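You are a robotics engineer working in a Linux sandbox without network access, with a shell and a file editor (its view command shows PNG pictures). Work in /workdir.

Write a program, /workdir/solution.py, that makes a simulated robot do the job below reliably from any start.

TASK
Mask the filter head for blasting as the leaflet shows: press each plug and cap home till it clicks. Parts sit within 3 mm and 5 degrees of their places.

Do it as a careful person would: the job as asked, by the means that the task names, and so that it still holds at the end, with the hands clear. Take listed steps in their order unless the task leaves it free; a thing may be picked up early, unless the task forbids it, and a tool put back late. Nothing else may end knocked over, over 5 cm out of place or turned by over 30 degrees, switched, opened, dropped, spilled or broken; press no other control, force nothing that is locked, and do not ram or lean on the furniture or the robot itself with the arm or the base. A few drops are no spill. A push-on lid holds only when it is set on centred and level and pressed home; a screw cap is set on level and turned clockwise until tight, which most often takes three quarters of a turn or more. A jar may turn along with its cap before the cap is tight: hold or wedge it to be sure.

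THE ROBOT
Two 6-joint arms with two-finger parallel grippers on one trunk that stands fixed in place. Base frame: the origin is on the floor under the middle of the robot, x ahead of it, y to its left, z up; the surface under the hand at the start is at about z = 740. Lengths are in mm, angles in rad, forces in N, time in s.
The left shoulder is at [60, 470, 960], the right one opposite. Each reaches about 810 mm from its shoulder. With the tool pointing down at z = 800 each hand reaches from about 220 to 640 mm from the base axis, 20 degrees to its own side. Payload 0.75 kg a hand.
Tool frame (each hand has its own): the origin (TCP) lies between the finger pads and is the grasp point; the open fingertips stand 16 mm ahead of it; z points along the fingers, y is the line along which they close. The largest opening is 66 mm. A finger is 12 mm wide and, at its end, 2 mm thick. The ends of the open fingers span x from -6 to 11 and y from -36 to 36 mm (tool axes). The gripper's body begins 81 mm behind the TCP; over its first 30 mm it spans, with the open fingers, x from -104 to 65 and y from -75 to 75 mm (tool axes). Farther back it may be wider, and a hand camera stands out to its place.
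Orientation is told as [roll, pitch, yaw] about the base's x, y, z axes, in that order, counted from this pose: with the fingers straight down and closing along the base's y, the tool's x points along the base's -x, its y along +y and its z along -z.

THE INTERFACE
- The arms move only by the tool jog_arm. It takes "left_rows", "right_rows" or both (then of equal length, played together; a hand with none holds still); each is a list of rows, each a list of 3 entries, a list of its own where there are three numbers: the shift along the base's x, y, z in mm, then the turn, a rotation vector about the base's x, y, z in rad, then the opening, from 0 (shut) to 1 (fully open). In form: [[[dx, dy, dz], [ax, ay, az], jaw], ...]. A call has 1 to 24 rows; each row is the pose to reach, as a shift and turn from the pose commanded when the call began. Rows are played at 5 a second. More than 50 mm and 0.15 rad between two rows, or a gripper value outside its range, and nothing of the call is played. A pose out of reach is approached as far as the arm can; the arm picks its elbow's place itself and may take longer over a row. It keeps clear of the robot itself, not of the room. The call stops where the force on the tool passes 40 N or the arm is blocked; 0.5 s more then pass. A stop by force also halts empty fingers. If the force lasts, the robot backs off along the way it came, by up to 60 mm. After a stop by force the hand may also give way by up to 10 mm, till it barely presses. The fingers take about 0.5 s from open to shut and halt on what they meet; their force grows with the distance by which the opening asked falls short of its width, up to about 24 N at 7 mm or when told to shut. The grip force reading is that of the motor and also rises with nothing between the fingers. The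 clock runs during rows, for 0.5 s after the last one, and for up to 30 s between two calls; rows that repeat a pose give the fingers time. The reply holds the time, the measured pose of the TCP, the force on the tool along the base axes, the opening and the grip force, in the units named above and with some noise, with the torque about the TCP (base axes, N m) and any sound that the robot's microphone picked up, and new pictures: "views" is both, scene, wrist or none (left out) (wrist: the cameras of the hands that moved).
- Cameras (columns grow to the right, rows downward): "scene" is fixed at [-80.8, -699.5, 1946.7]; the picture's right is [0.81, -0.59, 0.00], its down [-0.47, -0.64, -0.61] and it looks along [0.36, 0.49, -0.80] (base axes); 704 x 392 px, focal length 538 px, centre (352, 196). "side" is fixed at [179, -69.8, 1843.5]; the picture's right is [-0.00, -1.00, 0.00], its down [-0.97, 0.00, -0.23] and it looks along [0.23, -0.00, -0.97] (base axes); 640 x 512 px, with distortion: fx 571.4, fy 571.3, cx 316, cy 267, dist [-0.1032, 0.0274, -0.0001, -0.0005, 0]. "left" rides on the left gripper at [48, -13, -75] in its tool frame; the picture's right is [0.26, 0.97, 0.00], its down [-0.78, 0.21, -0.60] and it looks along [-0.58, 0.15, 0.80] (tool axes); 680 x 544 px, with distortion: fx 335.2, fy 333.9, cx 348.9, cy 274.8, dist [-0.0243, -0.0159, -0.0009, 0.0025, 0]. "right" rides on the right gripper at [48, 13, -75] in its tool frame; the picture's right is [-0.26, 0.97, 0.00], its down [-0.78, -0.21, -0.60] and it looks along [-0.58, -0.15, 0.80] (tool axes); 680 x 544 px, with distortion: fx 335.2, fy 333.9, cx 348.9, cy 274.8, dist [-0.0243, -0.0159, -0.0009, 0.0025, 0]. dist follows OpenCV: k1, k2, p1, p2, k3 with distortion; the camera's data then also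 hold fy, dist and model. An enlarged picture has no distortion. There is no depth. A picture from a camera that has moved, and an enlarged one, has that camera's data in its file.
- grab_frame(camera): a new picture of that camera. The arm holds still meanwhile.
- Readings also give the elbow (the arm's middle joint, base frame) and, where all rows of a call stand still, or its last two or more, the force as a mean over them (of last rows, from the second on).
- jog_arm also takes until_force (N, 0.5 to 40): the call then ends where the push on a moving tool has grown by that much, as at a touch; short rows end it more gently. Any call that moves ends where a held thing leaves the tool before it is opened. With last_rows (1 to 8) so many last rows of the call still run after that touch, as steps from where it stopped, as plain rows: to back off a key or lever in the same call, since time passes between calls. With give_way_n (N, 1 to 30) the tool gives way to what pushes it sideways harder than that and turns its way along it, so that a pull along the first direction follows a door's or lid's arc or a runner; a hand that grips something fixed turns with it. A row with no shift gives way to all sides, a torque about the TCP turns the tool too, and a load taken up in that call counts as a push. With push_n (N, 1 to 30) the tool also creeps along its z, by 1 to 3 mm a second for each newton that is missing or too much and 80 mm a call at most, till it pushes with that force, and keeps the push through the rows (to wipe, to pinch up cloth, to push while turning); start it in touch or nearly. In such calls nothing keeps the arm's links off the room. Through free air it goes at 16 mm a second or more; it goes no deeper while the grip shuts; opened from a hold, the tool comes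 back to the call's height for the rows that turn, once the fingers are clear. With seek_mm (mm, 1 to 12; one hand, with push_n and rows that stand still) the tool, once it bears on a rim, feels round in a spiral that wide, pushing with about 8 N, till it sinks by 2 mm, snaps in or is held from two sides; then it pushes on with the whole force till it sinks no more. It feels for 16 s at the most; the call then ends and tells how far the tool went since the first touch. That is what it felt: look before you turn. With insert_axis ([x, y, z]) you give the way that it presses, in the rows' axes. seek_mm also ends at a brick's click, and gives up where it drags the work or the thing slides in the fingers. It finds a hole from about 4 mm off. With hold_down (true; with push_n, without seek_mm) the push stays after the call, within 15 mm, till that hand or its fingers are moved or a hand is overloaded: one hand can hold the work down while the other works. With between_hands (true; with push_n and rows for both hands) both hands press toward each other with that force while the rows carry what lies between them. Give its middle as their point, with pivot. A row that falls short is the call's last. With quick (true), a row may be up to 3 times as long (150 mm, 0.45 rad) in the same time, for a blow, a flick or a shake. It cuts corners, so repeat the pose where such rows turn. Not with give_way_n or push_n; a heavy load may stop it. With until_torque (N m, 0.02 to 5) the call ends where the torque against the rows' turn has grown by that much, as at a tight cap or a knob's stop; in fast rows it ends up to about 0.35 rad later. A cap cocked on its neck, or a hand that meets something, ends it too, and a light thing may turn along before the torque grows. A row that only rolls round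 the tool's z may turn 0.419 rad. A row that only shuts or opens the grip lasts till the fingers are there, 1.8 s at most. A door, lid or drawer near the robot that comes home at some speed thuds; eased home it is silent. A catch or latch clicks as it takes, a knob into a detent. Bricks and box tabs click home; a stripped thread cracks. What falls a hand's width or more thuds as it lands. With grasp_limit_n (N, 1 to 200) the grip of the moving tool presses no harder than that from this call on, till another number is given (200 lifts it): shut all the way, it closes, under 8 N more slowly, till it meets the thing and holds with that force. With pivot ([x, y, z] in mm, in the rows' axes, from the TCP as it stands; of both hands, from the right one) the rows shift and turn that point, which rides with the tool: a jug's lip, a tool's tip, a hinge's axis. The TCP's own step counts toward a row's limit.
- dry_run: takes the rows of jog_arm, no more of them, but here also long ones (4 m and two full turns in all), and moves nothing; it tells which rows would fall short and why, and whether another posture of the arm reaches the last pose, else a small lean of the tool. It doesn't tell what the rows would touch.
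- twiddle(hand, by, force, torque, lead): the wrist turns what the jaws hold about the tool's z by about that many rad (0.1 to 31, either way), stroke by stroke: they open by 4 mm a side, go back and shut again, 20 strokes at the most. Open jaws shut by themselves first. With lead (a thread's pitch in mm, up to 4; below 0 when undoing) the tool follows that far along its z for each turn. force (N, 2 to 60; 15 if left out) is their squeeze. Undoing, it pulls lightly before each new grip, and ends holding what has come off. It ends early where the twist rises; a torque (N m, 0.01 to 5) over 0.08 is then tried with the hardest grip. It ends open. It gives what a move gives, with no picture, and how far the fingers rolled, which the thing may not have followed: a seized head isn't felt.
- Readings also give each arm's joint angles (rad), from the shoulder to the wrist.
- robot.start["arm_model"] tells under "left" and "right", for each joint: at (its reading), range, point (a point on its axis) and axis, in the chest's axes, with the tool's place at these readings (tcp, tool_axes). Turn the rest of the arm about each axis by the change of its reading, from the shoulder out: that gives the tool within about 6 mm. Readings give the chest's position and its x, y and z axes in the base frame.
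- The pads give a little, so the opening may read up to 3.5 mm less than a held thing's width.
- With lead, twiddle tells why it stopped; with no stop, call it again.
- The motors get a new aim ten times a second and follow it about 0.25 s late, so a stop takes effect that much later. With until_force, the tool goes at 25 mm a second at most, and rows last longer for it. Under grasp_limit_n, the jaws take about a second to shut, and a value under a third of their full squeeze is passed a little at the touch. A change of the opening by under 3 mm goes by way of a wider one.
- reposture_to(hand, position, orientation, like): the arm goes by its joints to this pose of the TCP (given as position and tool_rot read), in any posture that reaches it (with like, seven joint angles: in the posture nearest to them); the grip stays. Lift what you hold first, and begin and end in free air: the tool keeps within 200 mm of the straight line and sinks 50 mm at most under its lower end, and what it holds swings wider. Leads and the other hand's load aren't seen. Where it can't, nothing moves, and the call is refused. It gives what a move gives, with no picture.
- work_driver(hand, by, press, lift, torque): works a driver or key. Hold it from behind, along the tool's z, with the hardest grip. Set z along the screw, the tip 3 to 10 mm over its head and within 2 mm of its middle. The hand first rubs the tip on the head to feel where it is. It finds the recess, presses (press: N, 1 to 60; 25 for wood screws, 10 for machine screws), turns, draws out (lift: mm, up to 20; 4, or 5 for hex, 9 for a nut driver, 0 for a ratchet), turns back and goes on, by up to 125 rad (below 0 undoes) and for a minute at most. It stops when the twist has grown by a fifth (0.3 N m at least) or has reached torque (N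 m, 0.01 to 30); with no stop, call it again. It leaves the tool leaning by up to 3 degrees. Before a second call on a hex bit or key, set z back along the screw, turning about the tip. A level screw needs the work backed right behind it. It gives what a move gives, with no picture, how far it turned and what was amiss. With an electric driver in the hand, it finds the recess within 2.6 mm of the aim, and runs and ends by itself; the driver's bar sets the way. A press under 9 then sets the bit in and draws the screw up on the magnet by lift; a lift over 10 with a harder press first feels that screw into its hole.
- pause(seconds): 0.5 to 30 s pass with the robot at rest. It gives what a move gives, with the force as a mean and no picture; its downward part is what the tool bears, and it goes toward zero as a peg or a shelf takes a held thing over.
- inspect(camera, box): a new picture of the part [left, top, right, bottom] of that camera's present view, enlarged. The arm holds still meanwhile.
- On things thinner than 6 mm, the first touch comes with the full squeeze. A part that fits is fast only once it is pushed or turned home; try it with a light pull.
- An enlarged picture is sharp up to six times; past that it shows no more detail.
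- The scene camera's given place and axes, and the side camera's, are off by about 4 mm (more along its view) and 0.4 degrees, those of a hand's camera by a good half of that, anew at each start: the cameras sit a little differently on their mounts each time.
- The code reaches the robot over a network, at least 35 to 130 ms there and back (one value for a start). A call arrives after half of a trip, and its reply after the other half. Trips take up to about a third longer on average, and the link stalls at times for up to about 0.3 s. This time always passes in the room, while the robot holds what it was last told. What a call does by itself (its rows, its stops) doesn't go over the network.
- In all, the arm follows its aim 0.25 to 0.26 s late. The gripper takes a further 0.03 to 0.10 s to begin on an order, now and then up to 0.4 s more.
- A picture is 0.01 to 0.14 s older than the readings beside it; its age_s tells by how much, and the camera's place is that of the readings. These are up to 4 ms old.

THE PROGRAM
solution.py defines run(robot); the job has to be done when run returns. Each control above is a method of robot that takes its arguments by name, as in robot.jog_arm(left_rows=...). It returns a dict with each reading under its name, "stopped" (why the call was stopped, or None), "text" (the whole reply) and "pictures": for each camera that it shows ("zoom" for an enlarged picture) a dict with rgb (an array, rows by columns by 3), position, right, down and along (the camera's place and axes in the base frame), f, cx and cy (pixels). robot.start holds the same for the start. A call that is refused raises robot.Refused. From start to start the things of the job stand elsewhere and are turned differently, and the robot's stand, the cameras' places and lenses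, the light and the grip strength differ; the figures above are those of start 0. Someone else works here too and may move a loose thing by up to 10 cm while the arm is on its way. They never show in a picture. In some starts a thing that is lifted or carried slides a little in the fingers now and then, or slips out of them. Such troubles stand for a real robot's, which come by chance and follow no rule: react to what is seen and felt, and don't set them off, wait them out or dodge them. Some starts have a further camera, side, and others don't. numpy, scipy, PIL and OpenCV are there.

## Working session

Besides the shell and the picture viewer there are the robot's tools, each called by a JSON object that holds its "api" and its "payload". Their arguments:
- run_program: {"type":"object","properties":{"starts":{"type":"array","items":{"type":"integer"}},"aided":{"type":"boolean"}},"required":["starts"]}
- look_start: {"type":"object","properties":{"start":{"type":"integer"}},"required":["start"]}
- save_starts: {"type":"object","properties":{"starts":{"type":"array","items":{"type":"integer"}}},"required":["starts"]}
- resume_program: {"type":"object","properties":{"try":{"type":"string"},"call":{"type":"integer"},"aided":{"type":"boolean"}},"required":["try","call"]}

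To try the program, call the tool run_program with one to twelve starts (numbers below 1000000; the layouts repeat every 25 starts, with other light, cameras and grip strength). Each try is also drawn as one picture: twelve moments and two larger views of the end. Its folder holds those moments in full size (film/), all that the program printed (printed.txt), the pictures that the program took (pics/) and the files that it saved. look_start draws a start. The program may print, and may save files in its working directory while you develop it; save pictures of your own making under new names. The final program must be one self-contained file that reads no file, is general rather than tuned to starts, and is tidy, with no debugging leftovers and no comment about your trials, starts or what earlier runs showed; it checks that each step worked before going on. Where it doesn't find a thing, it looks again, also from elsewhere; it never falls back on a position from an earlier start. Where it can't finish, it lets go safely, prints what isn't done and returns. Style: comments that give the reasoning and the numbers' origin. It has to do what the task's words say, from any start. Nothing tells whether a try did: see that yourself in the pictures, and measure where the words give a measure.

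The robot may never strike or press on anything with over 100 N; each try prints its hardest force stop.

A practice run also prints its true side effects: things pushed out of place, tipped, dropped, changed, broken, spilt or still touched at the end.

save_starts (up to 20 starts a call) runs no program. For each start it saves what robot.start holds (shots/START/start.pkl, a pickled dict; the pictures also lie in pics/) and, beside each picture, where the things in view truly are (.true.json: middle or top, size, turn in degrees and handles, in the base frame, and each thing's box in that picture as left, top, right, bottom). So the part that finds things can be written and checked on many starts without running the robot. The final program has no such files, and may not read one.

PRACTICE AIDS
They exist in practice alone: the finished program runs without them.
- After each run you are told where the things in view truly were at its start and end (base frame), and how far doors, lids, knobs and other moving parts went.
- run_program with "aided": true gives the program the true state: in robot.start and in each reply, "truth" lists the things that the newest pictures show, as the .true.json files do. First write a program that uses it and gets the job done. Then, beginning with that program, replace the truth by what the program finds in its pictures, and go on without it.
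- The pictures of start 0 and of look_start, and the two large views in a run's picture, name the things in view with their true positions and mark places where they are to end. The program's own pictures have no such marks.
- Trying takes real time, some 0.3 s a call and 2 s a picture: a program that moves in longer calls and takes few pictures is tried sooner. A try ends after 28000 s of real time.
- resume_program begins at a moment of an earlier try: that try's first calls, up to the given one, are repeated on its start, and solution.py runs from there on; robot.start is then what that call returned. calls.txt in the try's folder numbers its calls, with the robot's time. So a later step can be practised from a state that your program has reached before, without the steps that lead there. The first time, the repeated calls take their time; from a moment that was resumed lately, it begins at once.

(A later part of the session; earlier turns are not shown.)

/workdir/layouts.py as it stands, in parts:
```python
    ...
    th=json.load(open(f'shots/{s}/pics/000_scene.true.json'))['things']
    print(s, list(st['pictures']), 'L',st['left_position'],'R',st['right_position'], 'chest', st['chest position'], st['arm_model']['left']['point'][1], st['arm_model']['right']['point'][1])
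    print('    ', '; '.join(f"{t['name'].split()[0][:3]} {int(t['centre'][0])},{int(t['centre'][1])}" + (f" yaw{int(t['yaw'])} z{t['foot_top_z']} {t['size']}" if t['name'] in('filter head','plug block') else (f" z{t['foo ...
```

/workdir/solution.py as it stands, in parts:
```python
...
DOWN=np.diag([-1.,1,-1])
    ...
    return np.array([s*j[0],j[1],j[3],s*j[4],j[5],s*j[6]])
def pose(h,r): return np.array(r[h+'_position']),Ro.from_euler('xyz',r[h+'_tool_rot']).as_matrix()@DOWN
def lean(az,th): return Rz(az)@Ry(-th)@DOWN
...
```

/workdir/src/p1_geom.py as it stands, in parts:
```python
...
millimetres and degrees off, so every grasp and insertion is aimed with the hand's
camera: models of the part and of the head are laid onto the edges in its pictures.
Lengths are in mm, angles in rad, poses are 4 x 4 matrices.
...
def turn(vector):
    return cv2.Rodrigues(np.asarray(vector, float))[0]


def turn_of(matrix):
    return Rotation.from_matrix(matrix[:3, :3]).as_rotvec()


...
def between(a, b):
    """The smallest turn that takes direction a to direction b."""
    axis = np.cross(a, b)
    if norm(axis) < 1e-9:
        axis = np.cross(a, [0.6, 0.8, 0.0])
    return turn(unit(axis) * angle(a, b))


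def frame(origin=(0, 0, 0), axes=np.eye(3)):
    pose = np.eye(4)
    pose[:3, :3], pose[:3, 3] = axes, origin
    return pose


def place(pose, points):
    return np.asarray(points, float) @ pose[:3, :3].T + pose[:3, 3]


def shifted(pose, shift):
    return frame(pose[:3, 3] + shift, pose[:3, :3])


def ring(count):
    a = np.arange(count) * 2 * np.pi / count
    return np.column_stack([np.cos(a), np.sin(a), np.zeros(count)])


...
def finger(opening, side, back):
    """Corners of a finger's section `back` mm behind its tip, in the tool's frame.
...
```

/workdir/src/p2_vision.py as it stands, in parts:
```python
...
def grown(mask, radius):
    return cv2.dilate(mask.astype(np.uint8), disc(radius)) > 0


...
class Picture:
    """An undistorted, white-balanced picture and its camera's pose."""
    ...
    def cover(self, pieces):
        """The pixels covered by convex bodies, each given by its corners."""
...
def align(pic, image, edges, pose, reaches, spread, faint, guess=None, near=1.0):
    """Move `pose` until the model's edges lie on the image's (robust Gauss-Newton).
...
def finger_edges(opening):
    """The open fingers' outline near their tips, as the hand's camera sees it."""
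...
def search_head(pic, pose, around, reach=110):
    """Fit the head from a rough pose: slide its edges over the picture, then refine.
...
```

```bash
cd /workdir; cat > src/p3_arm.py <<'E'
# ---------------------------------------------------------------- the arms
# Link lengths are those of robot.start["arm_model"]. Joints are listed as waist,
# shoulder, elbow, forearm roll, wrist pitch, wrist roll, with the right arm's signs.

UPPER_ARM, CRANK, FOREARM, HAND = 305.85, 0.196, 300.0, 200.0
# Measured in free air: how far friction keeps each joint from its aim.
FRICTION = np.array([2, 12, 8, 2, 3, 6]) * 1e-3
FULL_OPENING = 66.0


class Stopped(Exception):
    """A move ended early."""


def about(axis, a):
    """Turns by the angles `a` about the y (1) or z (2) axis."""
    i, j = (axis + 1) % 3, (axis + 2) % 3
    m = np.zeros(np.shape(a) + (3, 3))
    m[..., axis, axis] = 1
    m[..., i, i] = m[..., j, j] = np.cos(a)
    m[..., j, i], m[..., i, j] = np.sin(a), -np.sin(a)
    return m


def leaning(heading, lean):
    """Axes of a tool that points down and ahead along `heading`, its camera underneath."""
    return about(2, heading) @ about(1, -lean) @ DOWN


class Arm:
    """One arm, its gripper and its camera. Poses given to it are true poses."""

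    def __init__(self, robot, side):
        self.robot, self.side, self.reply = robot, side, robot.start
        self.mirror = -1 if side == "left" else 1
        model = robot.start["arm_model"][side]
        self.shoulder = np.add(robot.start["chest position"], model["point"][1])
        self.limits = np.delete(np.array(model["range"]), 2, 0).T
        self.opening = FULL_OPENING
        self.drop, self.skew = 0.0, np.eye(3)  # the readings' errors in height and direction
        self.aim = self.tool(self.joints(self.read) - self.sag(self.read))
        self.mount = inv(self.read) @ Picture(robot.start["pictures"][side]).pose

    # -- kinematics

    def joints(self, pose):
        """Joint angles, elbow up, for one pose or many; a straight elbow if out of reach."""
        wrist = pose[..., :3, 3] - HAND * pose[..., :3, 2] - self.shoulder
        waist = np.arctan2(wrist[..., 1], wrist[..., 0])
        cos = ((wrist ** 2).sum(-1) - UPPER_ARM ** 2 - FOREARM ** 2) / (2 * UPPER_ARM * FOREARM)
        bend = np.arccos(np.clip(cos, -1, 1))
        pitch = (np.arctan2(norm(wrist[..., :2], axis=-1), wrist[..., 2])
                 - np.arctan2(FOREARM * np.sin(bend), UPPER_ARM + FOREARM * np.cos(bend)))
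        m = np.swapaxes(about(2, waist) @ about(1, pitch + bend), -1, -2) @ pose[..., :3, :3]
        return np.stack([waist, pitch - CRANK, bend + CRANK, np.arctan2(m[..., 1, 2], m[..., 0, 2]),
                         np.arccos(np.clip(m[..., 2, 2], -1, 1)),
                         np.arctan2(m[..., 2, 1], -m[..., 2, 0])], -1)

    def tool(self, q):
        upper = about(2, q[0]) @ about(1, q[1] + CRANK)
        fore = about(2, q[0]) @ about(1, q[1] + q[2])
        axes = fore @ about(2, q[3]) @ about(1, q[4]) @ about(2, q[5])
        return frame(self.shoulder + (UPPER_ARM * upper + FOREARM * fore + HAND * axes)[:, 2], axes)

    def sag(self, pose):
        """How far the arm's weight bends each joint beyond its aim (measured)."""
        return np.array([0, 0.043 * norm((pose[:3, 3] - self.shoulder)[:2]), 7, 0, 2, 0]) * 1e-3

    # -- readings

    @property
    def read(self):
        axes = Rotation.from_euler("xyz", self.reply[self.side + "_tool_rot"]).as_matrix()
        return frame(self.reply[self.side + "_position"], axes @ DOWN)

    @property
    def pose(self):
        return shifted(self.read, -UP * self.drop) @ frame(axes=self.skew)

    def as_read(self, pose):
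        return frame(UP * self.drop) @ pose @ frame(axes=self.skew.T)

    @property
    def width(self):
        return self.reply[self.side + "_gripper_width"]

    def level_by(self, seen):
        """Correct the readings by a thing that stands upright on the bench; give its pose."""
        in_tool, axes = inv(self.pose) @ seen, self.pose[:3, :3]
        self.skew = self.read[:3, :3].T @ between(seen[:3, 2], UP) @ axes
        self.drop += (self.pose @ in_tool)[2, 3] - BENCH
        return self.pose @ in_tool

    # -- moving

    def play(self, aims, **options):
        """Send the motors through these joint angles, five a second."""
        for first in range(0, len(aims), 24):
            poses = [self.tool(q) for q in aims[first:first + 24]]
            rows = [[(p[:3, 3] - self.aim[:3, 3]).tolist(), turn_of(p @ inv(self.aim)).tolist(),
                     self.opening / FULL_OPENING] for p in poses]
            self.reply = self.robot.jog_arm(**{self.side + "_rows": rows}, **options)
            self.aim = poses[-1]
            if self.reply["stopped"]:
                self.aim = self.read  # a stop makes the measured pose the commanded one
                raise Stopped(self.reply["stopped"])

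    def unfold(self, pose):
        """Go to a pose by the joints; that also tells exactly what is commanded."""
        q = self.joints(pose) * [self.mirror, 1, 1, self.mirror, 1, self.mirror]
        self.reply = self.robot.reposture_to(
            hand=self.side, position=pose[:3, 3].tolist(), like=np.insert(q, 2, 0).tolist(),
            orientation=Rotation.from_matrix(pose[:3, :3] @ DOWN).as_euler("xyz").tolist())
        self.aim = self.read if self.reply["stopped"] else pose

    def line(self, start, end, step):
        """Poses on the way: the fingertips keep their height, the wrist goes straight."""
        roll = (self.joints(end) - self.joints(start)) @ [-1, 0, 0, 0, 0, 1]
        swing = turn_of(end[:3, :3] @ about(2, -roll) @ start[:3, :3].T)
        count = int(max(norm(end[:3, 3] - start[:3, 3]) / step, (norm(swing) + abs(roll)) / 0.1)) + 1
        poses = []
        for t in np.arange(1, count + 1) / count:
            axes = turn(t * swing) @ start[:3, :3] @ about(2, t * roll)
            mixed = (1 - t) * start + t * end
            poses.append(frame(mixed[:3, 3] + HAND * (axes[:, 2] - mixed[:3, 2]) * [1, 1, 0], axes))
        return poses

    def go(self, *poses, step=25.0):
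        """Move through the poses, aiming ahead by the sag and the friction."""
        way = [self.read]
        for pose in poses:
            way += self.line(way[-1], self.as_read(pose), step)
        q = self.joints(np.array(way))
        self.play([b - self.sag(p) + FRICTION * np.tanh((b - a) / 0.005)
                   for a, b, p in zip(q, q[1:], way[1:])])

    def grip(self, opening, **options):
        self.opening = float(np.clip(opening, 0, FULL_OPENING))
        self.play([self.joints(self.aim)] * 2, **options)

    # -- looking

    def look(self, at=None):
        """A picture of the hand's camera; enlarged on the points `at`, if given."""
        if at is None:
            self.reply = self.robot.grab_frame(camera=self.side)
            pic = Picture(self.reply["pictures"][self.side])
        else:
            data = self.robot.start["pictures"][self.side]
            c = place(inv(self.pose @ self.mount), at)
            uv = c[:, :2] / c[:, 2:] * data["f"] + [data["cx"], data["cy"]]
            self.reply = self.robot.inspect(camera=self.side, box=box_round(uv, data))
            pic = Picture(self.reply["pictures"]["zoom"])
        pic.pose = self.pose @ self.mount
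        pic.hidden |= self.fingers_in(pic)
        return pic

    def fingers_in(self, pic):
        """The pixels that the fingers hide: their wedges and their bulky roots."""
        pieces = []
        for side in (1, -1):
            root = [[x, side * (self.width / 2 + y), z] for y in (4, 30)
                    for x, z in ((-25, -45), (32, -48), (36, -55), (36, -68), (-25, -68))]
            pieces += [np.vstack([finger(self.width, side, b) for b in (0, 62)]), root]
        mask = pic.cover([place(self.pose, piece) for piece in pieces])
        return grown(mask, round(0.012 * pic.lens[0, 0]))

    def find_mount(self, data):
        """Find where the camera truly sits, from the open fingers in its picture."""
        pic = Picture(data)
        pic.pose = self.mount
        image = np.minimum(pic.grey, 0.33)  # only the black fingers' own edges remain
        fit = max((align(pic, image, finger_edges(FULL_OPENING), frame(start), (14, 10, 6, 4, 2, 2),
                         (3, 0.002), 0.01, guess=np.eye(4)) for start in [0 * UP, *3 * ring(6)]),
                  key=lambda fit: fit.hits)
        if fit.share > 0.55:
            self.mount = inv(fit.pose) @ self.mount
        return fit.share > 0.55


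def box_round(uv, data):
    """The box round these pixels, kept inside the camera's picture."""
    size = np.array(np.shape(data["rgb"])[1::-1])
    low = np.clip(uv.min(0), 0, size - 40)
    return [int(v) for v in (*low, *np.clip(uv.max(0), low + 40, size))]


E
cat > exp_err.py <<'E'
import pickle
np.set_printoptions(precision=2,suppress=True,linewidth=200)
def truth_head(robot):
    t=[t for t in robot.start['truth'] if t['name']=='filter head'][0]
    return frame([*t['centre'][:2],740],turn(UP*t['yaw']*DEG))
def run(robot):
    arms=[Arm(robot,s) for s in('left','right')];H=truth_head(robot);log=[]
    park={a:frame([300,a.shoulder[1],1000],leaning(0,10*DEG)) for a in arms}
    for a in arms: a.find_mount(robot.start['pictures'][a.side]); a.unfold(park[a])
    for a in arms:
        d=H[:3,3]-a.shoulder;az=np.arctan2(d[1],d[0])
        for off,lean,z,daz in[(0,25,900,0),(0,40,850,0),(0,10,900,0),(35,30,860,-8),(-35,30,860,8),(0,25,830,6),(0,25,830,-6),(70,10,880,-5),(-70,10,880,5)]:
            R=leaning(az+off*DEG,lean*DEG);u=about(2,az+daz*DEG)[:,0];r=min(norm(d[:2]),575+200*R[:,2]@u-(200*R[:,2]@np.cross(UP,u))**2/1100)
            a.go(frame([*(a.shoulder+u*r)[:2],z],R));pic=a.look();f=search_head(pic,H,place(H,UP*35))
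            true=H@inv(f.pose)@a.read;log.append((a.side,a.read,true,f.share,f.hits,a.shoulder))
            cv2.imwrite('m_%s_%d.jpg'%(a.side,len(log)),(pic.grey*255*(1-.0*pic.hidden))[...,None]+pic.hidden[...,None]*[0,0,60])
        a.go(shifted(a.pose,UP*60),park[a])
    pickle.dump(log,open('out.pkl','wb'))
E
cat src/p[123]*.py exp_err.py > solution.py
cat > an9.py <<'E'
import pickle,glob,sys
exec(''.join(open(f).read() for f in sorted(glob.glob('src/p[123]*.py'))))
np.set_printoptions(precision=1,suppress=True,linewidth=200)
from scipy.optimize import least_squares
for fn in sorted(glob.glob('runs/*/out.pkl'))[-int(sys.argv[1]):]:
    log=pickle.load(open(fn,'rb'))
    for s in('left','right'):
        L=[l for l in log if l[0]==s and l[3]>.6]
        if len(L)<4: print(fn,s,[round(l[3],2) for l in log if l[0]==s]);continue
        a=Arm.__new__(Arm);a.shoulder=L[0][5]
        dp=np.array([l[2][:3,3]-l[1][:3,3] for l in L]);et=np.array([turn_of(inv(l[1])@l[2]) for l in L])/DEG
        def res(x): 
            o=[]
            for l in L: T=a.tool(a.joints(l[1])+x);o+=[*(T[:3,3]-l[2][:3,3]),*(turn_of(T@inv(l[2]))/DEG*2)]
            return np.r_[o,x*10]
        r=least_squares(res,np.zeros(6));e=r.fun[:-6].reshape(-1,6)
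        print(fn[5:-8],s[0],len(L),'share%.2f'%min(l[3] for l in L),'dp',dp.mean(0),dp.std(0),'Etool',et.mean(0),et.std(0),'dq',r.x/DEG,'res',e.std(0)/[1,1,1,2,2,2])
E
```

```text
(no output)
```

{"api": "run_program", "payload": {"starts": [13,17,22,24], "aided": true}}

```text
start 13: the program crashed; ended at 8 s after 4 calls; force stops 0; side effects: none; picture: runs/010_start13/film.png
truly, at the start (base frame, mm): filter head middle [402.0, -2.0, 761.0], turned 150.0 degrees; yellow spigot cap middle [483.0, -234.0, 750.0], turned -5.0 degrees; blue masking plug middle [396.0, 455.0, 756.0], turned -90.0 degrees; blue masking plug middle [295.0, 226.0, 756.0], turned -9.0 degrees; green masking plug middle [342.0, 348.0, 756.0], turned -169.0 degrees; green masking plug middle [635.0, 225.0, 756.0], turned 6.0 degrees; green masking plug middle [338.0, 169.0, 756.0], turned 21.0 degrees; orange masking plug middle [621.0, 178.0, 756.0], turned -157.0 degrees; orange masking plug middle [681.0, 192.0, 756.0], turned 51.0 degrees; red stud cap middle [530.0, -402.0, 752.0], turned -75.0 degrees; red stud cap middle [322.0, -270.0, 752.0], turned 120.0 degrees; red stud cap middle [566.0, -307.0, 752.0], turned 105.0 degrees; red stud cap middle [469.0, -468.0, 752.0], turned 25.0 degrees; plug block middle [486.0, 282.0, 749.0], turned -90.0 degrees
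truly, at the end (base frame, mm): filter head middle [402.0, -2.0, 761.0], turned 150.0 degrees; yellow spigot cap middle [483.0, -234.0, 750.0], turned -5.0 degrees; blue masking plug middle [396.0, 455.0, 756.0], turned -90.0 degrees; blue masking plug middle [295.0, 226.0, 756.0], turned -9.0 degrees; green masking plug middle [342.0, 348.0, 756.0], turned -169.0 degrees; green masking plug middle [635.0, 225.0, 756.0], turned 6.0 degrees; green masking plug middle [338.0, 169.0, 756.0], turned 21.0 degrees; orange masking plug middle [621.0, 178.0, 756.0], turned -157.0 degrees; orange masking plug middle [681.0, 192.0, 756.0], turned 51.0 degrees; red stud cap middle [530.0, -402.0, 752.0], turned -75.0 degrees; red stud cap middle [322.0, -270.0, 752.0], turned 120.0 degrees; red stud cap middle [566.0, -307.0, 752.0], turned 105.0 degrees; red stud cap middle [469.0, -468.0, 752.0], turned 25.0 degrees; plug block middle [486.0, 282.0, 749.0], turned -90.0 degrees; leaflet middle [740.0, -82.0, 873.0], turned -80.0 degrees
Traceback (most recent call last):
  File "solution.py", line 678, in run
    a.go(frame([*(a.shoulder+u*r)[:2],z],R));pic=a.look();f=search_head(pic,H,place(H,UP*35))
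                                                 ~~~~~~^^
  File "solution.py", line 631, in look
    pic.pose = self.pose @ self.mount
               ^^^^^^^^^
  File "solution.py", line 555, in pose
    return shifted(self.read, -UP * self.drop) @ frame(axes=self.skew)
                   ^^^^^^^^^
  File "solution.py", line 550, in read
    axes = Rotation.from_euler("xyz", self.reply[self.side + "_tool_rot"]).as_matrix()
                                      ~~~~~~~~~~^^^^^^^^^^^^^^^^^^^^^^^^^
KeyError: 'left_tool_rot'

start 17: the program crashed; ended at 9 s after 4 calls; force stops 0; side effects: none; picture: runs/010_start17/film.png
truly, at the start (base frame, mm): filter head middle [397.0, -32.0, 761.0], turned -56.0 degrees; yellow spigot cap middle [565.0, -225.0, 750.0], turned -126.0 degrees; blue masking plug middle [605.0, 320.0, 756.0], turned -157.0 degrees; blue masking plug middle [604.0, 152.0, 756.0], turned -10.0 degrees; green masking plug middle [566.0, 1.0, 756.0], turned 143.0 degrees; green masking plug middle [279.0, 156.0, 756.0], turned -129.0 degrees; green masking plug middle [376.0, 369.0, 756.0], turned -13.0 degrees; orange masking plug middle [347.0, 223.0, 756.0], turned 76.0 degrees; orange masking plug middle [585.0, 262.0, 756.0], turned -57.0 degrees; red stud cap middle [447.0, -458.0, 752.0], turned -160.0 degrees; red stud cap middle [467.0, -315.0, 752.0], turned -22.0 degrees; red stud cap middle [405.0, -244.0, 752.0], turned -30.0 degrees; red stud cap middle [631.0, -106.0, 752.0], turned -129.0 degrees; plug block middle [486.0, 231.0, 749.0], turned -90.0 degrees
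truly, at the end (base frame, mm): filter head middle [397.0, -32.0, 761.0], turned -56.0 degrees; yellow spigot cap middle [565.0, -225.0, 750.0], turned -126.0 degrees; blue masking plug middle [605.0, 320.0, 756.0], turned -157.0 degrees; blue masking plug middle [604.0, 152.0, 756.0], turned -10.0 degrees; green masking plug middle [566.0, 1.0, 756.0], turned 143.0 degrees; green masking plug middle [279.0, 156.0, 756.0], turned -129.0 degrees; green masking plug middle [376.0, 369.0, 756.0], turned -13.0 degrees; orange masking plug middle [347.0, 223.0, 756.0], turned 76.0 degrees; orange masking plug middle [585.0, 262.0, 756.0], turned -57.0 degrees; red stud cap middle [447.0, -458.0, 752.0], turned -160.0 degrees; red stud cap middle [467.0, -315.0, 752.0], turned -22.0 degrees; red stud cap middle [405.0, -244.0, 752.0], turned -30.0 degrees; red stud cap middle [631.0, -106.0, 752.0], turned -129.0 degrees; plug block middle [486.0, 231.0, 749.0], turned -90.0 degrees; leaflet middle [778.0, 25.0, 873.0], turned -86.0 degrees
Traceback (most recent call last):
  File "solution.py", line 678, in run
    a.go(frame([*(a.shoulder+u*r)[:2],z],R));pic=a.look();f=search_head(pic,H,place(H,UP*35))
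                                                 ~~~~~~^^
  File "solution.py", line 631, in look
    pic.pose = self.pose @ self.mount
               ^^^^^^^^^
  File "solution.py", line 555, in pose
    return shifted(self.read, -UP * self.drop) @ frame(axes=self.skew)
                   ^^^^^^^^^
  File "solution.py", line 550, in read
    axes = Rotation.from_euler("xyz", self.reply[self.side + "_tool_rot"]).as_matrix()
                                      ~~~~~~~~~~^^^^^^^^^^^^^^^^^^^^^^^^^
KeyError: 'left_tool_rot'

start 22: the program crashed; ended at 9 s after 4 calls; force stops 0; side effects: none; picture: runs/010_start22/film.png
truly, at the start (base frame, mm): filter head middle [379.0, 17.0, 761.0], turned -125.0 degrees; yellow spigot cap middle [315.0, -215.0, 750.0], turned -119.0 degrees; blue masking plug middle [583.0, 415.0, 756.0], turned -30.0 degrees; blue masking plug middle [281.0, 222.0, 756.0], turned 50.0 degrees; green masking plug middle [636.0, 283.0, 756.0], turned -43.0 degrees; green masking plug middle [565.0, 33.0, 756.0], turned 33.0 degrees; green masking plug middle [278.0, 298.0, 756.0], turned -92.0 degrees; orange masking plug middle [514.0, 275.0, 763.0], turned -2.0 degrees; orange masking plug middle [589.0, -69.0, 756.0], turned 162.0 degrees; red stud cap middle [617.0, -319.0, 752.0], turned -75.0 degrees; red stud cap middle [486.0, -195.0, 752.0], turned 6.0 degrees; red stud cap middle [539.0, -129.0, 752.0], turned 67.0 degrees; red stud cap middle [525.0, -359.0, 752.0], turned 50.0 degrees; plug block middle [486.0, 282.0, 749.0], turned -90.0 degrees
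truly, at the end (base frame, mm): filter head middle [379.0, 17.0, 761.0], turned -125.0 degrees; yellow spigot cap middle [315.0, -215.0, 750.0], turned -119.0 degrees; blue masking plug middle [583.0, 415.0, 756.0], turned -30.0 degrees; blue masking plug middle [281.0, 222.0, 756.0], turned 50.0 degrees; green masking plug middle [636.0, 283.0, 756.0], turned -43.0 degrees; green masking plug middle [565.0, 33.0, 756.0], turned 33.0 degrees; green masking plug middle [278.0, 298.0, 756.0], turned -92.0 degrees; orange masking plug middle [514.0, 275.0, 763.0], turned -2.0 degrees; orange masking plug middle [589.0, -69.0, 756.0], turned 162.0 degrees; red stud cap middle [617.0, -319.0, 752.0], turned -75.0 degrees; red stud cap middle [486.0, -195.0, 752.0], turned 6.0 degrees; red stud cap middle [539.0, -129.0, 752.0], turned 67.0 degrees; red stud cap middle [525.0, -359.0, 752.0], turned 50.0 degrees; plug block middle [486.0, 282.0, 749.0], turned -90.0 degrees; leaflet middle [773.0, 33.0, 873.0], turned -93.0 degrees
Traceback (most recent call last):
  File "solution.py", line 678, in run
    a.go(frame([*(a.shoulder+u*r)[:2],z],R));pic=a.look();f=search_head(pic,H,place(H,UP*35))
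                                                 ~~~~~~^^
  File "solution.py", line 631, in look
    pic.pose = self.pose @ self.mount
               ^^^^^^^^^
  File "solution.py", line 555, in pose
    return shifted(self.read, -UP * self.drop) @ frame(axes=self.skew)
                   ^^^^^^^^^
  File "solution.py", line 550, in read
    axes = Rotation.from_euler("xyz", self.reply[self.side + "_tool_rot"]).as_matrix()
                                      ~~~~~~~~~~^^^^^^^^^^^^^^^^^^^^^^^^^
KeyError: 'left_tool_rot'

start 24: the program crashed; ended at 9 s after 4 calls; force stops 0; side effects: none; picture: runs/010_start24/film.png
truly, at the start (base frame, mm): filter head middle [543.0, 19.0, 761.0], turned -72.0 degrees; yellow spigot cap middle [439.0, -176.0, 750.0], turned -127.0 degrees; blue masking plug middle [371.0, 367.0, 756.0], turned 55.0 degrees; blue masking plug middle [563.0, 350.0, 758.0], turned 53.0 degrees; green masking plug middle [388.0, 153.0, 756.0], turned -28.0 degrees; green masking plug middle [369.0, 255.0, 751.0], turned -100.0 degrees; green masking plug middle [620.0, 206.0, 756.0], turned -158.0 degrees; orange masking plug middle [604.0, 251.0, 756.0], turned -179.0 degrees; orange masking plug middle [429.0, 495.0, 749.0], turned 140.0 degrees; red stud cap middle [687.0, -169.0, 752.0], turned 176.0 degrees; red stud cap middle [586.0, -262.0, 752.0], turned 51.0 degrees; red stud cap middle [404.0, -108.0, 752.0], turned 137.0 degrees; red stud cap middle [353.0, -229.0, 752.0], turned 134.0 degrees; plug block middle [486.0, 332.0, 749.0], turned -90.0 degrees
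truly, at the end (base frame, mm): filter head middle [543.0, 19.0, 761.0], turned -72.0 degrees; yellow spigot cap middle [439.0, -176.0, 750.0], turned -127.0 degrees; blue masking plug middle [371.0, 367.0, 756.0], turned 55.0 degrees; blue masking plug middle [563.0, 350.0, 758.0], turned 53.0 degrees; green masking plug middle [388.0, 153.0, 756.0], turned -28.0 degrees; green masking plug middle [369.0, 255.0, 751.0], turned -100.0 degrees; green masking plug middle [620.0, 206.0, 756.0], turned -158.0 degrees; orange masking plug middle [604.0, 251.0, 756.0], turned -179.0 degrees; orange masking plug middle [429.0, 495.0, 749.0], turned 140.0 degrees; red stud cap middle [687.0, -169.0, 752.0], turned 176.0 degrees; red stud cap middle [586.0, -262.0, 752.0], turned 51.0 degrees; red stud cap middle [404.0, -108.0, 752.0], turned 137.0 degrees; red stud cap middle [353.0, -229.0, 752.0], turned 134.0 degrees; leaflet middle [792.0, 75.0, 873.0], turned -88.0 degrees; plug block middle [486.0, 332.0, 749.0], turned -90.0 degrees
Traceback (most recent call last):
  File "solution.py", line 678, in run
    a.go(frame([*(a.shoulder+u*r)[:2],z],R));pic=a.look();f=search_head(pic,H,place(H,UP*35))
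                                                 ~~~~~~^^
  File "solution.py", line 631, in look
    pic.pose = self.pose @ self.mount
               ^^^^^^^^^
  File "solution.py", line 555, in pose
    return shifted(self.read, -UP * self.drop) @ frame(axes=self.skew)
                   ^^^^^^^^^
  File "solution.py", line 550, in read
    axes = Rotation.from_euler("xyz", self.reply[self.side + "_tool_rot"]).as_matrix()
                                      ~~~~~~~~~~^^^^^^^^^^^^^^^^^^^^^^^^^
KeyError: 'left_tool_rot'
```

```bash
cd /workdir; python3 an9.py 4
```

```text
Traceback (most recent call last):
  File "/workdir/an9.py", line 8, in <module>
    L=[l for l in log if l[0]==s and l[3]>.6]
                                     ^^^^^^^
ValueError: The truth value of an array with more than one element is ambiguous. Use a.any() or a.all()
```

```bash
cd /workdir; python3 - <<'E'
s=open('src/p3_arm.py').read()
s=s.replace("""            self.reply = self.robot.grab_frame(camera=self.side)
""","""            self.play([self.joints(self.aim)], views="wrist")
""").replace("""            self.reply = self.robot.inspect(camera=self.side, box=box_round(uv, data))
            pic = Picture(self.reply["pictures"]["zoom"])
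""","""            reply = self.robot.inspect(camera=self.side, box=box_round(uv, data))
            pic = Picture(reply["pictures"]["zoom"])
""")
open('src/p3_arm.py','w').write(s)
E
cat src/p[123]*.py exp_err.py > solution.py
```

```text
(no output)
```

{"api": "run_program", "payload": {"starts": [13,17,24], "aided": true}}

```text
start 13: the program ran to its end; ended at 107 s after 45 calls; force stops 0; side effects: none; picture: runs/011_start13/film.png
truly, at the start (base frame, mm): filter head middle [402.0, -2.0, 761.0], turned 150.0 degrees; yellow spigot cap middle [483.0, -234.0, 750.0], turned -5.0 degrees; blue masking plug middle [396.0, 455.0, 756.0], turned -90.0 degrees; blue masking plug middle [295.0, 226.0, 756.0], turned -9.0 degrees; green masking plug middle [342.0, 348.0, 756.0], turned -169.0 degrees; green masking plug middle [635.0, 225.0, 756.0], turned 6.0 degrees; green masking plug middle [338.0, 169.0, 756.0], turned 21.0 degrees; orange masking plug middle [621.0, 178.0, 756.0], turned -157.0 degrees; orange masking plug middle [681.0, 192.0, 756.0], turned 51.0 degrees; red stud cap middle [530.0, -402.0, 752.0], turned -75.0 degrees; red stud cap middle [322.0, -270.0, 752.0], turned 120.0 degrees; red stud cap middle [566.0, -307.0, 752.0], turned 105.0 degrees; red stud cap middle [469.0, -468.0, 752.0], turned 25.0 degrees; plug block middle [486.0, 282.0, 749.0], turned -90.0 degrees
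truly, at the end (base frame, mm): filter head middle [469.0, -24.0, 761.0], turned 150.0 degrees; yellow spigot cap middle [483.0, -234.0, 750.0], turned -5.0 degrees; blue masking plug middle [396.0, 455.0, 756.0], turned -90.0 degrees; blue masking plug middle [295.0, 226.0, 756.0], turned -9.0 degrees; green masking plug middle [342.0, 348.0, 756.0], turned -169.0 degrees; green masking plug middle [635.0, 225.0, 756.0], turned 6.0 degrees; green masking plug middle [338.0, 169.0, 756.0], turned 21.0 degrees; orange masking plug middle [621.0, 178.0, 756.0], turned -157.0 degrees; orange masking plug middle [681.0, 192.0, 756.0], turned 51.0 degrees; red stud cap middle [530.0, -402.0, 752.0], turned -75.0 degrees; red stud cap middle [322.0, -270.0, 752.0], turned 120.0 degrees; red stud cap middle [566.0, -307.0, 752.0], turned 105.0 degrees; red stud cap middle [469.0, -468.0, 752.0], turned 25.0 degrees; plug block middle [486.0, 282.0, 749.0], turned -90.0 degrees
[ WARN:0@7.992] global loadsave.cpp:1063 imwrite_ Unsupported depth image for selected encoder is fallbacked to CV_8U.

start 17: the program ran to its end; ended at 107 s after 45 calls; force stops 0; side effects: none; picture: runs/011_start17/film.png
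truly, at the start (base frame, mm): filter head middle [397.0, -32.0, 761.0], turned -56.0 degrees; yellow spigot cap middle [565.0, -225.0, 750.0], turned -126.0 degrees; blue masking plug middle [605.0, 320.0, 756.0], turned -157.0 degrees; blue masking plug middle [604.0, 152.0, 756.0], turned -10.0 degrees; green masking plug middle [566.0, 1.0, 756.0], turned 143.0 degrees; green masking plug middle [279.0, 156.0, 756.0], turned -129.0 degrees; green masking plug middle [376.0, 369.0, 756.0], turned -13.0 degrees; orange masking plug middle [347.0, 223.0, 756.0], turned 76.0 degrees; orange masking plug middle [585.0, 262.0, 756.0], turned -57.0 degrees; red stud cap middle [447.0, -458.0, 752.0], turned -160.0 degrees; red stud cap middle [467.0, -315.0, 752.0], turned -22.0 degrees; red stud cap middle [405.0, -244.0, 752.0], turned -30.0 degrees; red stud cap middle [631.0, -106.0, 752.0], turned -129.0 degrees; plug block middle [486.0, 231.0, 749.0], turned -90.0 degrees
truly, at the end (base frame, mm): filter head middle [397.0, -32.0, 761.0], turned -56.0 degrees; yellow spigot cap middle [565.0, -225.0, 750.0], turned -126.0 degrees; blue masking plug middle [605.0, 320.0, 756.0], turned -157.0 degrees; blue masking plug middle [604.0, 152.0, 756.0], turned -10.0 degrees; green masking plug middle [566.0, 1.0, 756.0], turned 143.0 degrees; green masking plug middle [279.0, 156.0, 756.0], turned -129.0 degrees; green masking plug middle [376.0, 369.0, 756.0], turned -13.0 degrees; orange masking plug middle [347.0, 223.0, 756.0], turned 76.0 degrees; orange masking plug middle [585.0, 262.0, 756.0], turned -57.0 degrees; red stud cap middle [447.0, -458.0, 752.0], turned -160.0 degrees; red stud cap middle [467.0, -315.0, 752.0], turned -22.0 degrees; red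 stud cap middle [405.0, -244.0, 752.0], turned -30.0 degrees; red stud cap middle [631.0, -106.0, 752.0], turned -129.0 degrees; plug block middle [486.0, 231.0, 749.0], turned -90.0 degrees
[ WARN:0@9.557] global loadsave.cpp:1063 imwrite_ Unsupported depth image for selected encoder is fallbacked to CV_8U.

start 24: the program ran to its end; ended at 103 s after 43 calls; force stops 0; side effects: none; picture: runs/011_start24/film.png
truly, at the start (base frame, mm): filter head middle [543.0, 19.0, 761.0], turned -72.0 degrees; yellow spigot cap middle [439.0, -176.0, 750.0], turned -127.0 degrees; blue masking plug middle [371.0, 367.0, 756.0], turned 55.0 degrees; blue masking plug middle [563.0, 350.0, 758.0], turned 53.0 degrees; green masking plug middle [388.0, 153.0, 756.0], turned -28.0 degrees; green masking plug middle [369.0, 255.0, 751.0], turned -100.0 degrees; green masking plug middle [620.0, 206.0, 756.0], turned -158.0 degrees; orange masking plug middle [604.0, 251.0, 756.0], turned -179.0 degrees; orange masking plug middle [429.0, 495.0, 749.0], turned 140.0 degrees; red stud cap middle [687.0, -169.0, 752.0], turned 176.0 degrees; red stud cap middle [586.0, -262.0, 752.0], turned 51.0 degrees; red stud cap middle [404.0, -108.0, 752.0], turned 137.0 degrees; red stud cap middle [353.0, -229.0, 752.0], turned 134.0 degrees; plug block middle [486.0, 332.0, 749.0], turned -90.0 degrees
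truly, at the end (base frame, mm): filter head middle [543.0, 19.0, 761.0], turned -72.0 degrees; yellow spigot cap middle [439.0, -176.0, 750.0], turned -127.0 degrees; blue masking plug middle [371.0, 367.0, 756.0], turned 55.0 degrees; blue masking plug middle [563.0, 350.0, 758.0], turned 53.0 degrees; green masking plug middle [388.0, 153.0, 756.0], turned -28.0 degrees; green masking plug middle [369.0, 255.0, 751.0], turned -100.0 degrees; green masking plug middle [620.0, 206.0, 756.0], turned -158.0 degrees; orange masking plug middle [604.0, 251.0, 756.0], turned -179.0 degrees; orange masking plug middle [429.0, 495.0, 749.0], turned 140.0 degrees; red stud cap middle [687.0, -169.0, 752.0], turned 176.0 degrees; red stud cap middle [586.0, -262.0, 752.0], turned 51.0 degrees; red stud cap middle [404.0, -108.0, 752.0], turned 137.0 degrees; red stud cap middle [353.0, -229.0, 752.0], turned 134.0 degrees; plug block middle [486.0, 332.0, 749.0], turned -90.0 degrees
[ WARN:0@9.244] global loadsave.cpp:1063 imwrite_ Unsupported depth image for selected encoder is fallbacked to CV_8U.
```

```bash
cd /workdir; python3 an9.py 3
```

```text
runs/011_start13/out.pkl left [0.51, 0.47, 0.65, 0.71, 0.58, 0.12, 0.18, 0.18, 0.76]
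runs/011_start13/out.pkl right [0.15, 0.12, 0.81, 0.15, 0.17, 0.13, 0.12, 0.21, 0.21]
011_start17 l 4 share0.67 dp [ 4.8  4.6 -2.2] [1.6 0.4 0.5] Etool [-0.8  0.8 -3.2] [1.6 1.1 0.3] dq [ 0.4  1.2 -1.9  0.7  2.3 -2.9] res [0.4 1.3 0.6 0.2 0.1 0.2]
011_start17 r 6 share0.62 dp [ 2.  -5.   1.4] [1.4 1.3 1. ] Etool [-0.4  0.6  2.3] [1.  1.  0.3] dq [-0.8 -0.1 -0.3  1.3  1.4  0.9] res [0.4 0.2 0.3 0.1 0.1 0.1]
011_start24 l 5 share0.62 dp [-2.2 -7.2 -0.1] [1.7 2.3 2.7] Etool [-1.7 -0.8  1.2] [1.5 3.  0.6] dq [-1.7 -0.3  0.8  3.9 -1.8 -1.4] res [0.4 0.8 0.8 0.3 0.2 0.2]
011_start24 r 7 share0.65 dp [-0.2  2.3  0.9] [0.7 0.8 0.9] Etool [ 0.4 -0.5 -2.2] [0.6 0.8 0.2] dq [ 0.5 -0.3  0.5 -1.1 -0.9 -1.4] res [0.2 0.2 0.2 0.  0.1 0. ]
```

```bash
cd /workdir && ls && cat src/p1_geom.py
```

```text
an1.py
an2.py
an3.py
an4.py
an5.py
an6.py
an7.py
an8.py
an9.py
base0.py
cams.py
exp_err.py
geo.py
layouts.py
mont.py
pics
runs
shots
solution.py
src
start0
t1.py
v
"""Mask the filter head as the leaflet shows.

Order: the yellow spigot cap, 2 blue, 3 green and 2 orange plugs, 4 red stud caps.

The fixed cameras tell roughly where things are. The arms' readings are some
millimetres and degrees off, so every grasp and insertion is aimed with the hand's
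camera: models of the part and of the head are laid onto the edges in its pictures.
Lengths are in mm, angles in rad, poses are 4 x 4 matrices.
"""
from dataclasses import dataclass

import cv2
import numpy as np
from scipy.optimize import linear_sum_assignment
from scipy.spatial.transform import Rotation

BENCH = 740.0  # height of the work surface, from the robot's description
UP = np.array([0.0, 0.0, 1.0])
DOWN = np.diag([-1.0, 1.0, -1.0])  # the tool's axes at roll = pitch = yaw = 0
DEG = np.pi / 180
inv, norm = np.linalg.inv, np.linalg.norm


# ---------------------------------------------------------------- geometry

def turn(vector):
    return cv2.Rodrigues(np.asarray(vector, float))[0]


def turn_of(matrix):
    return Rotation.from_matrix(matrix[:3, :3]).as_rotvec()


def unit(v):
    return v / np.maximum(norm(v, axis=-1, keepdims=True), 1e-12)


def angle(a, b):
    return np.arctan2(norm(np.cross(a, b)), np.dot(a, b))


def between(a, b):
    """The smallest turn that takes direction a to direction b."""
    axis = np.cross(a, b)
    if norm(axis) < 1e-9:
        axis = np.cross(a, [0.6, 0.8, 0.0])
    return turn(unit(axis) * angle(a, b))


def frame(origin=(0, 0, 0), axes=np.eye(3)):
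    pose = np.eye(4)
    pose[:3, :3], pose[:3, 3] = axes, origin
    return pose


def place(pose, points):
    return np.asarray(points, float) @ pose[:3, :3].T + pose[:3, 3]


def shifted(pose, shift):
    return frame(pose[:3, 3] + shift, pose[:3, :3])


def ring(count):
    a = np.arange(count) * 2 * np.pi / count
    return np.column_stack([np.cos(a), np.sin(a), np.zeros(count)])


# ---------------------------------------------------------------- the things
# Sizes are measured in enlarged pictures. The head's frame lies on the bench under
# its spigot, x along its length, y toward the row of three ports.

PLATE = (122.0, 78.0, 18.0, 22.0)  # half length, half width, corner radius, height
BLOCK = (103.5, 61.0, 1.0, 18.0)  # the white plug block, likewise
LEAFLET = (210.0, 96.0, 265.0)  # half width, how far its top leans back, height
PORT_TOP, SPIGOT_TOP, STUD_TOP = 35.0, 41.0, 43.0


@dataclass(frozen=True, eq=False)
class Kind:
    """A sort of part. Its frame lies in the middle of its foot, z along its axis."""
    name: str
    hues: tuple  # range of its colour, in degrees
    profile: tuple  # convex pieces, each as (height, radius) pairs
    grip_z: float  # how far down it the fingertips reach
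    seats: tuple  # its places on the head
    entry_z: float  # height of its foot in the head's frame where it starts to engage
    home_z: float  # and where it is home
    port: tuple = ()  # a plug's port: inner and outer radius

    @property
    def height(self):
        return self.profile[-1][-1][0]

    @property
    def radius(self):
        return max(r for piece in self.profile for _, r in piece)

    @property
    def grip_width(self):
        return 2 * self.profile[-1][0][1]


def plug(shank, flange, knob):
    return (((0, shank - 1.7), (1.7, shank), (11, shank)),
            ((11, flange), (14, flange)),
            ((14, knob), (31, knob), (32, knob - 1)))


def cap(radius, height):
    return (((0, radius), (height - 2, radius), (height, radius - 2)),)


YELLOW = Kind("yellow spigot cap", (38, 75), cap(23.5, 21), 5, ((0, 0),), SPIGOT_TOP, 26)
BLUE = Kind("blue plug", (195, 250), plug(12.7, 17.5, 10.6), 17,
            ((74, 0), (-74, 0)), PORT_TOP, 24, (12.85, 18.65))
GREEN = Kind("green plug", (95, 170), plug(8.15, 12.5, 7.8), 17,
             ((48, 54), (0, 58), (-48, 54)), PORT_TOP, 24, (8.35, 13.65))
ORANGE = Kind("orange plug", (14, 38), plug(5.2, 9.5, 6.3), 17,
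              ((30, -55), (-30, -55)), PORT_TOP, 24, (5.35, 10.6))
RED = Kind("red stud cap", (-20, 14), cap(8, 24), 9,
           ((102, 58), (102, -58), (-102, 58), (-102, -58)), STUD_TOP, 25)
KINDS = (YELLOW, BLUE, GREEN, ORANGE, RED)  # in the leaflet's order


@dataclass(eq=False)
class Part:
    kind: Kind
    pose: np.ndarray
    failures: int = 0

    @property
    def middle(self):
        return place(self.pose, UP * self.kind.height / 2)

    @property
    def tilt(self):
        return angle(self.pose[:3, 2], UP)


def rounded_rectangle(half_x, half_y, corner, step):
    """Points on the outline and their outward normals."""
    points, normals = [], []
    for n in ring(4 * max(1, round(corner / 2))):
        points.append(n * corner + np.sign(n.round(6)) * [half_x - corner, half_y - corner, 0])
        normals.append(n)
    for side in (1, -1):
        for x in np.arange(corner - half_x, half_x - corner, step):
            points.append([x, side * half_y, 0])
            normals.append([0, side, 0])
        for y in np.arange(corner - half_y, half_y - corner, step):
            points.append([side * half_x, y, 0])
            normals.append([side, 0, 0])
    return np.array(points, float), np.array(normals, float)


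def finger(opening, side, back):
    """Corners of a finger's section `back` mm behind its tip, in the tool's frame.

    In order: inner far, inner near (the camera's side), outer near, outer far.
    The slopes are read from the fingers' outline in the hand cameras.
    """
    far, near = -1.5 - 0.355 * back, 8.5 + 0.191 * back
    inner, outer = opening / 2 + 0.096 * back, opening / 2 + 1.8 + 0.463 * back
    return np.array([[x, side * y, 16 - back] for x, y in
                     ((far, inner), (near, inner), (near, outer), (far, outer))])
```

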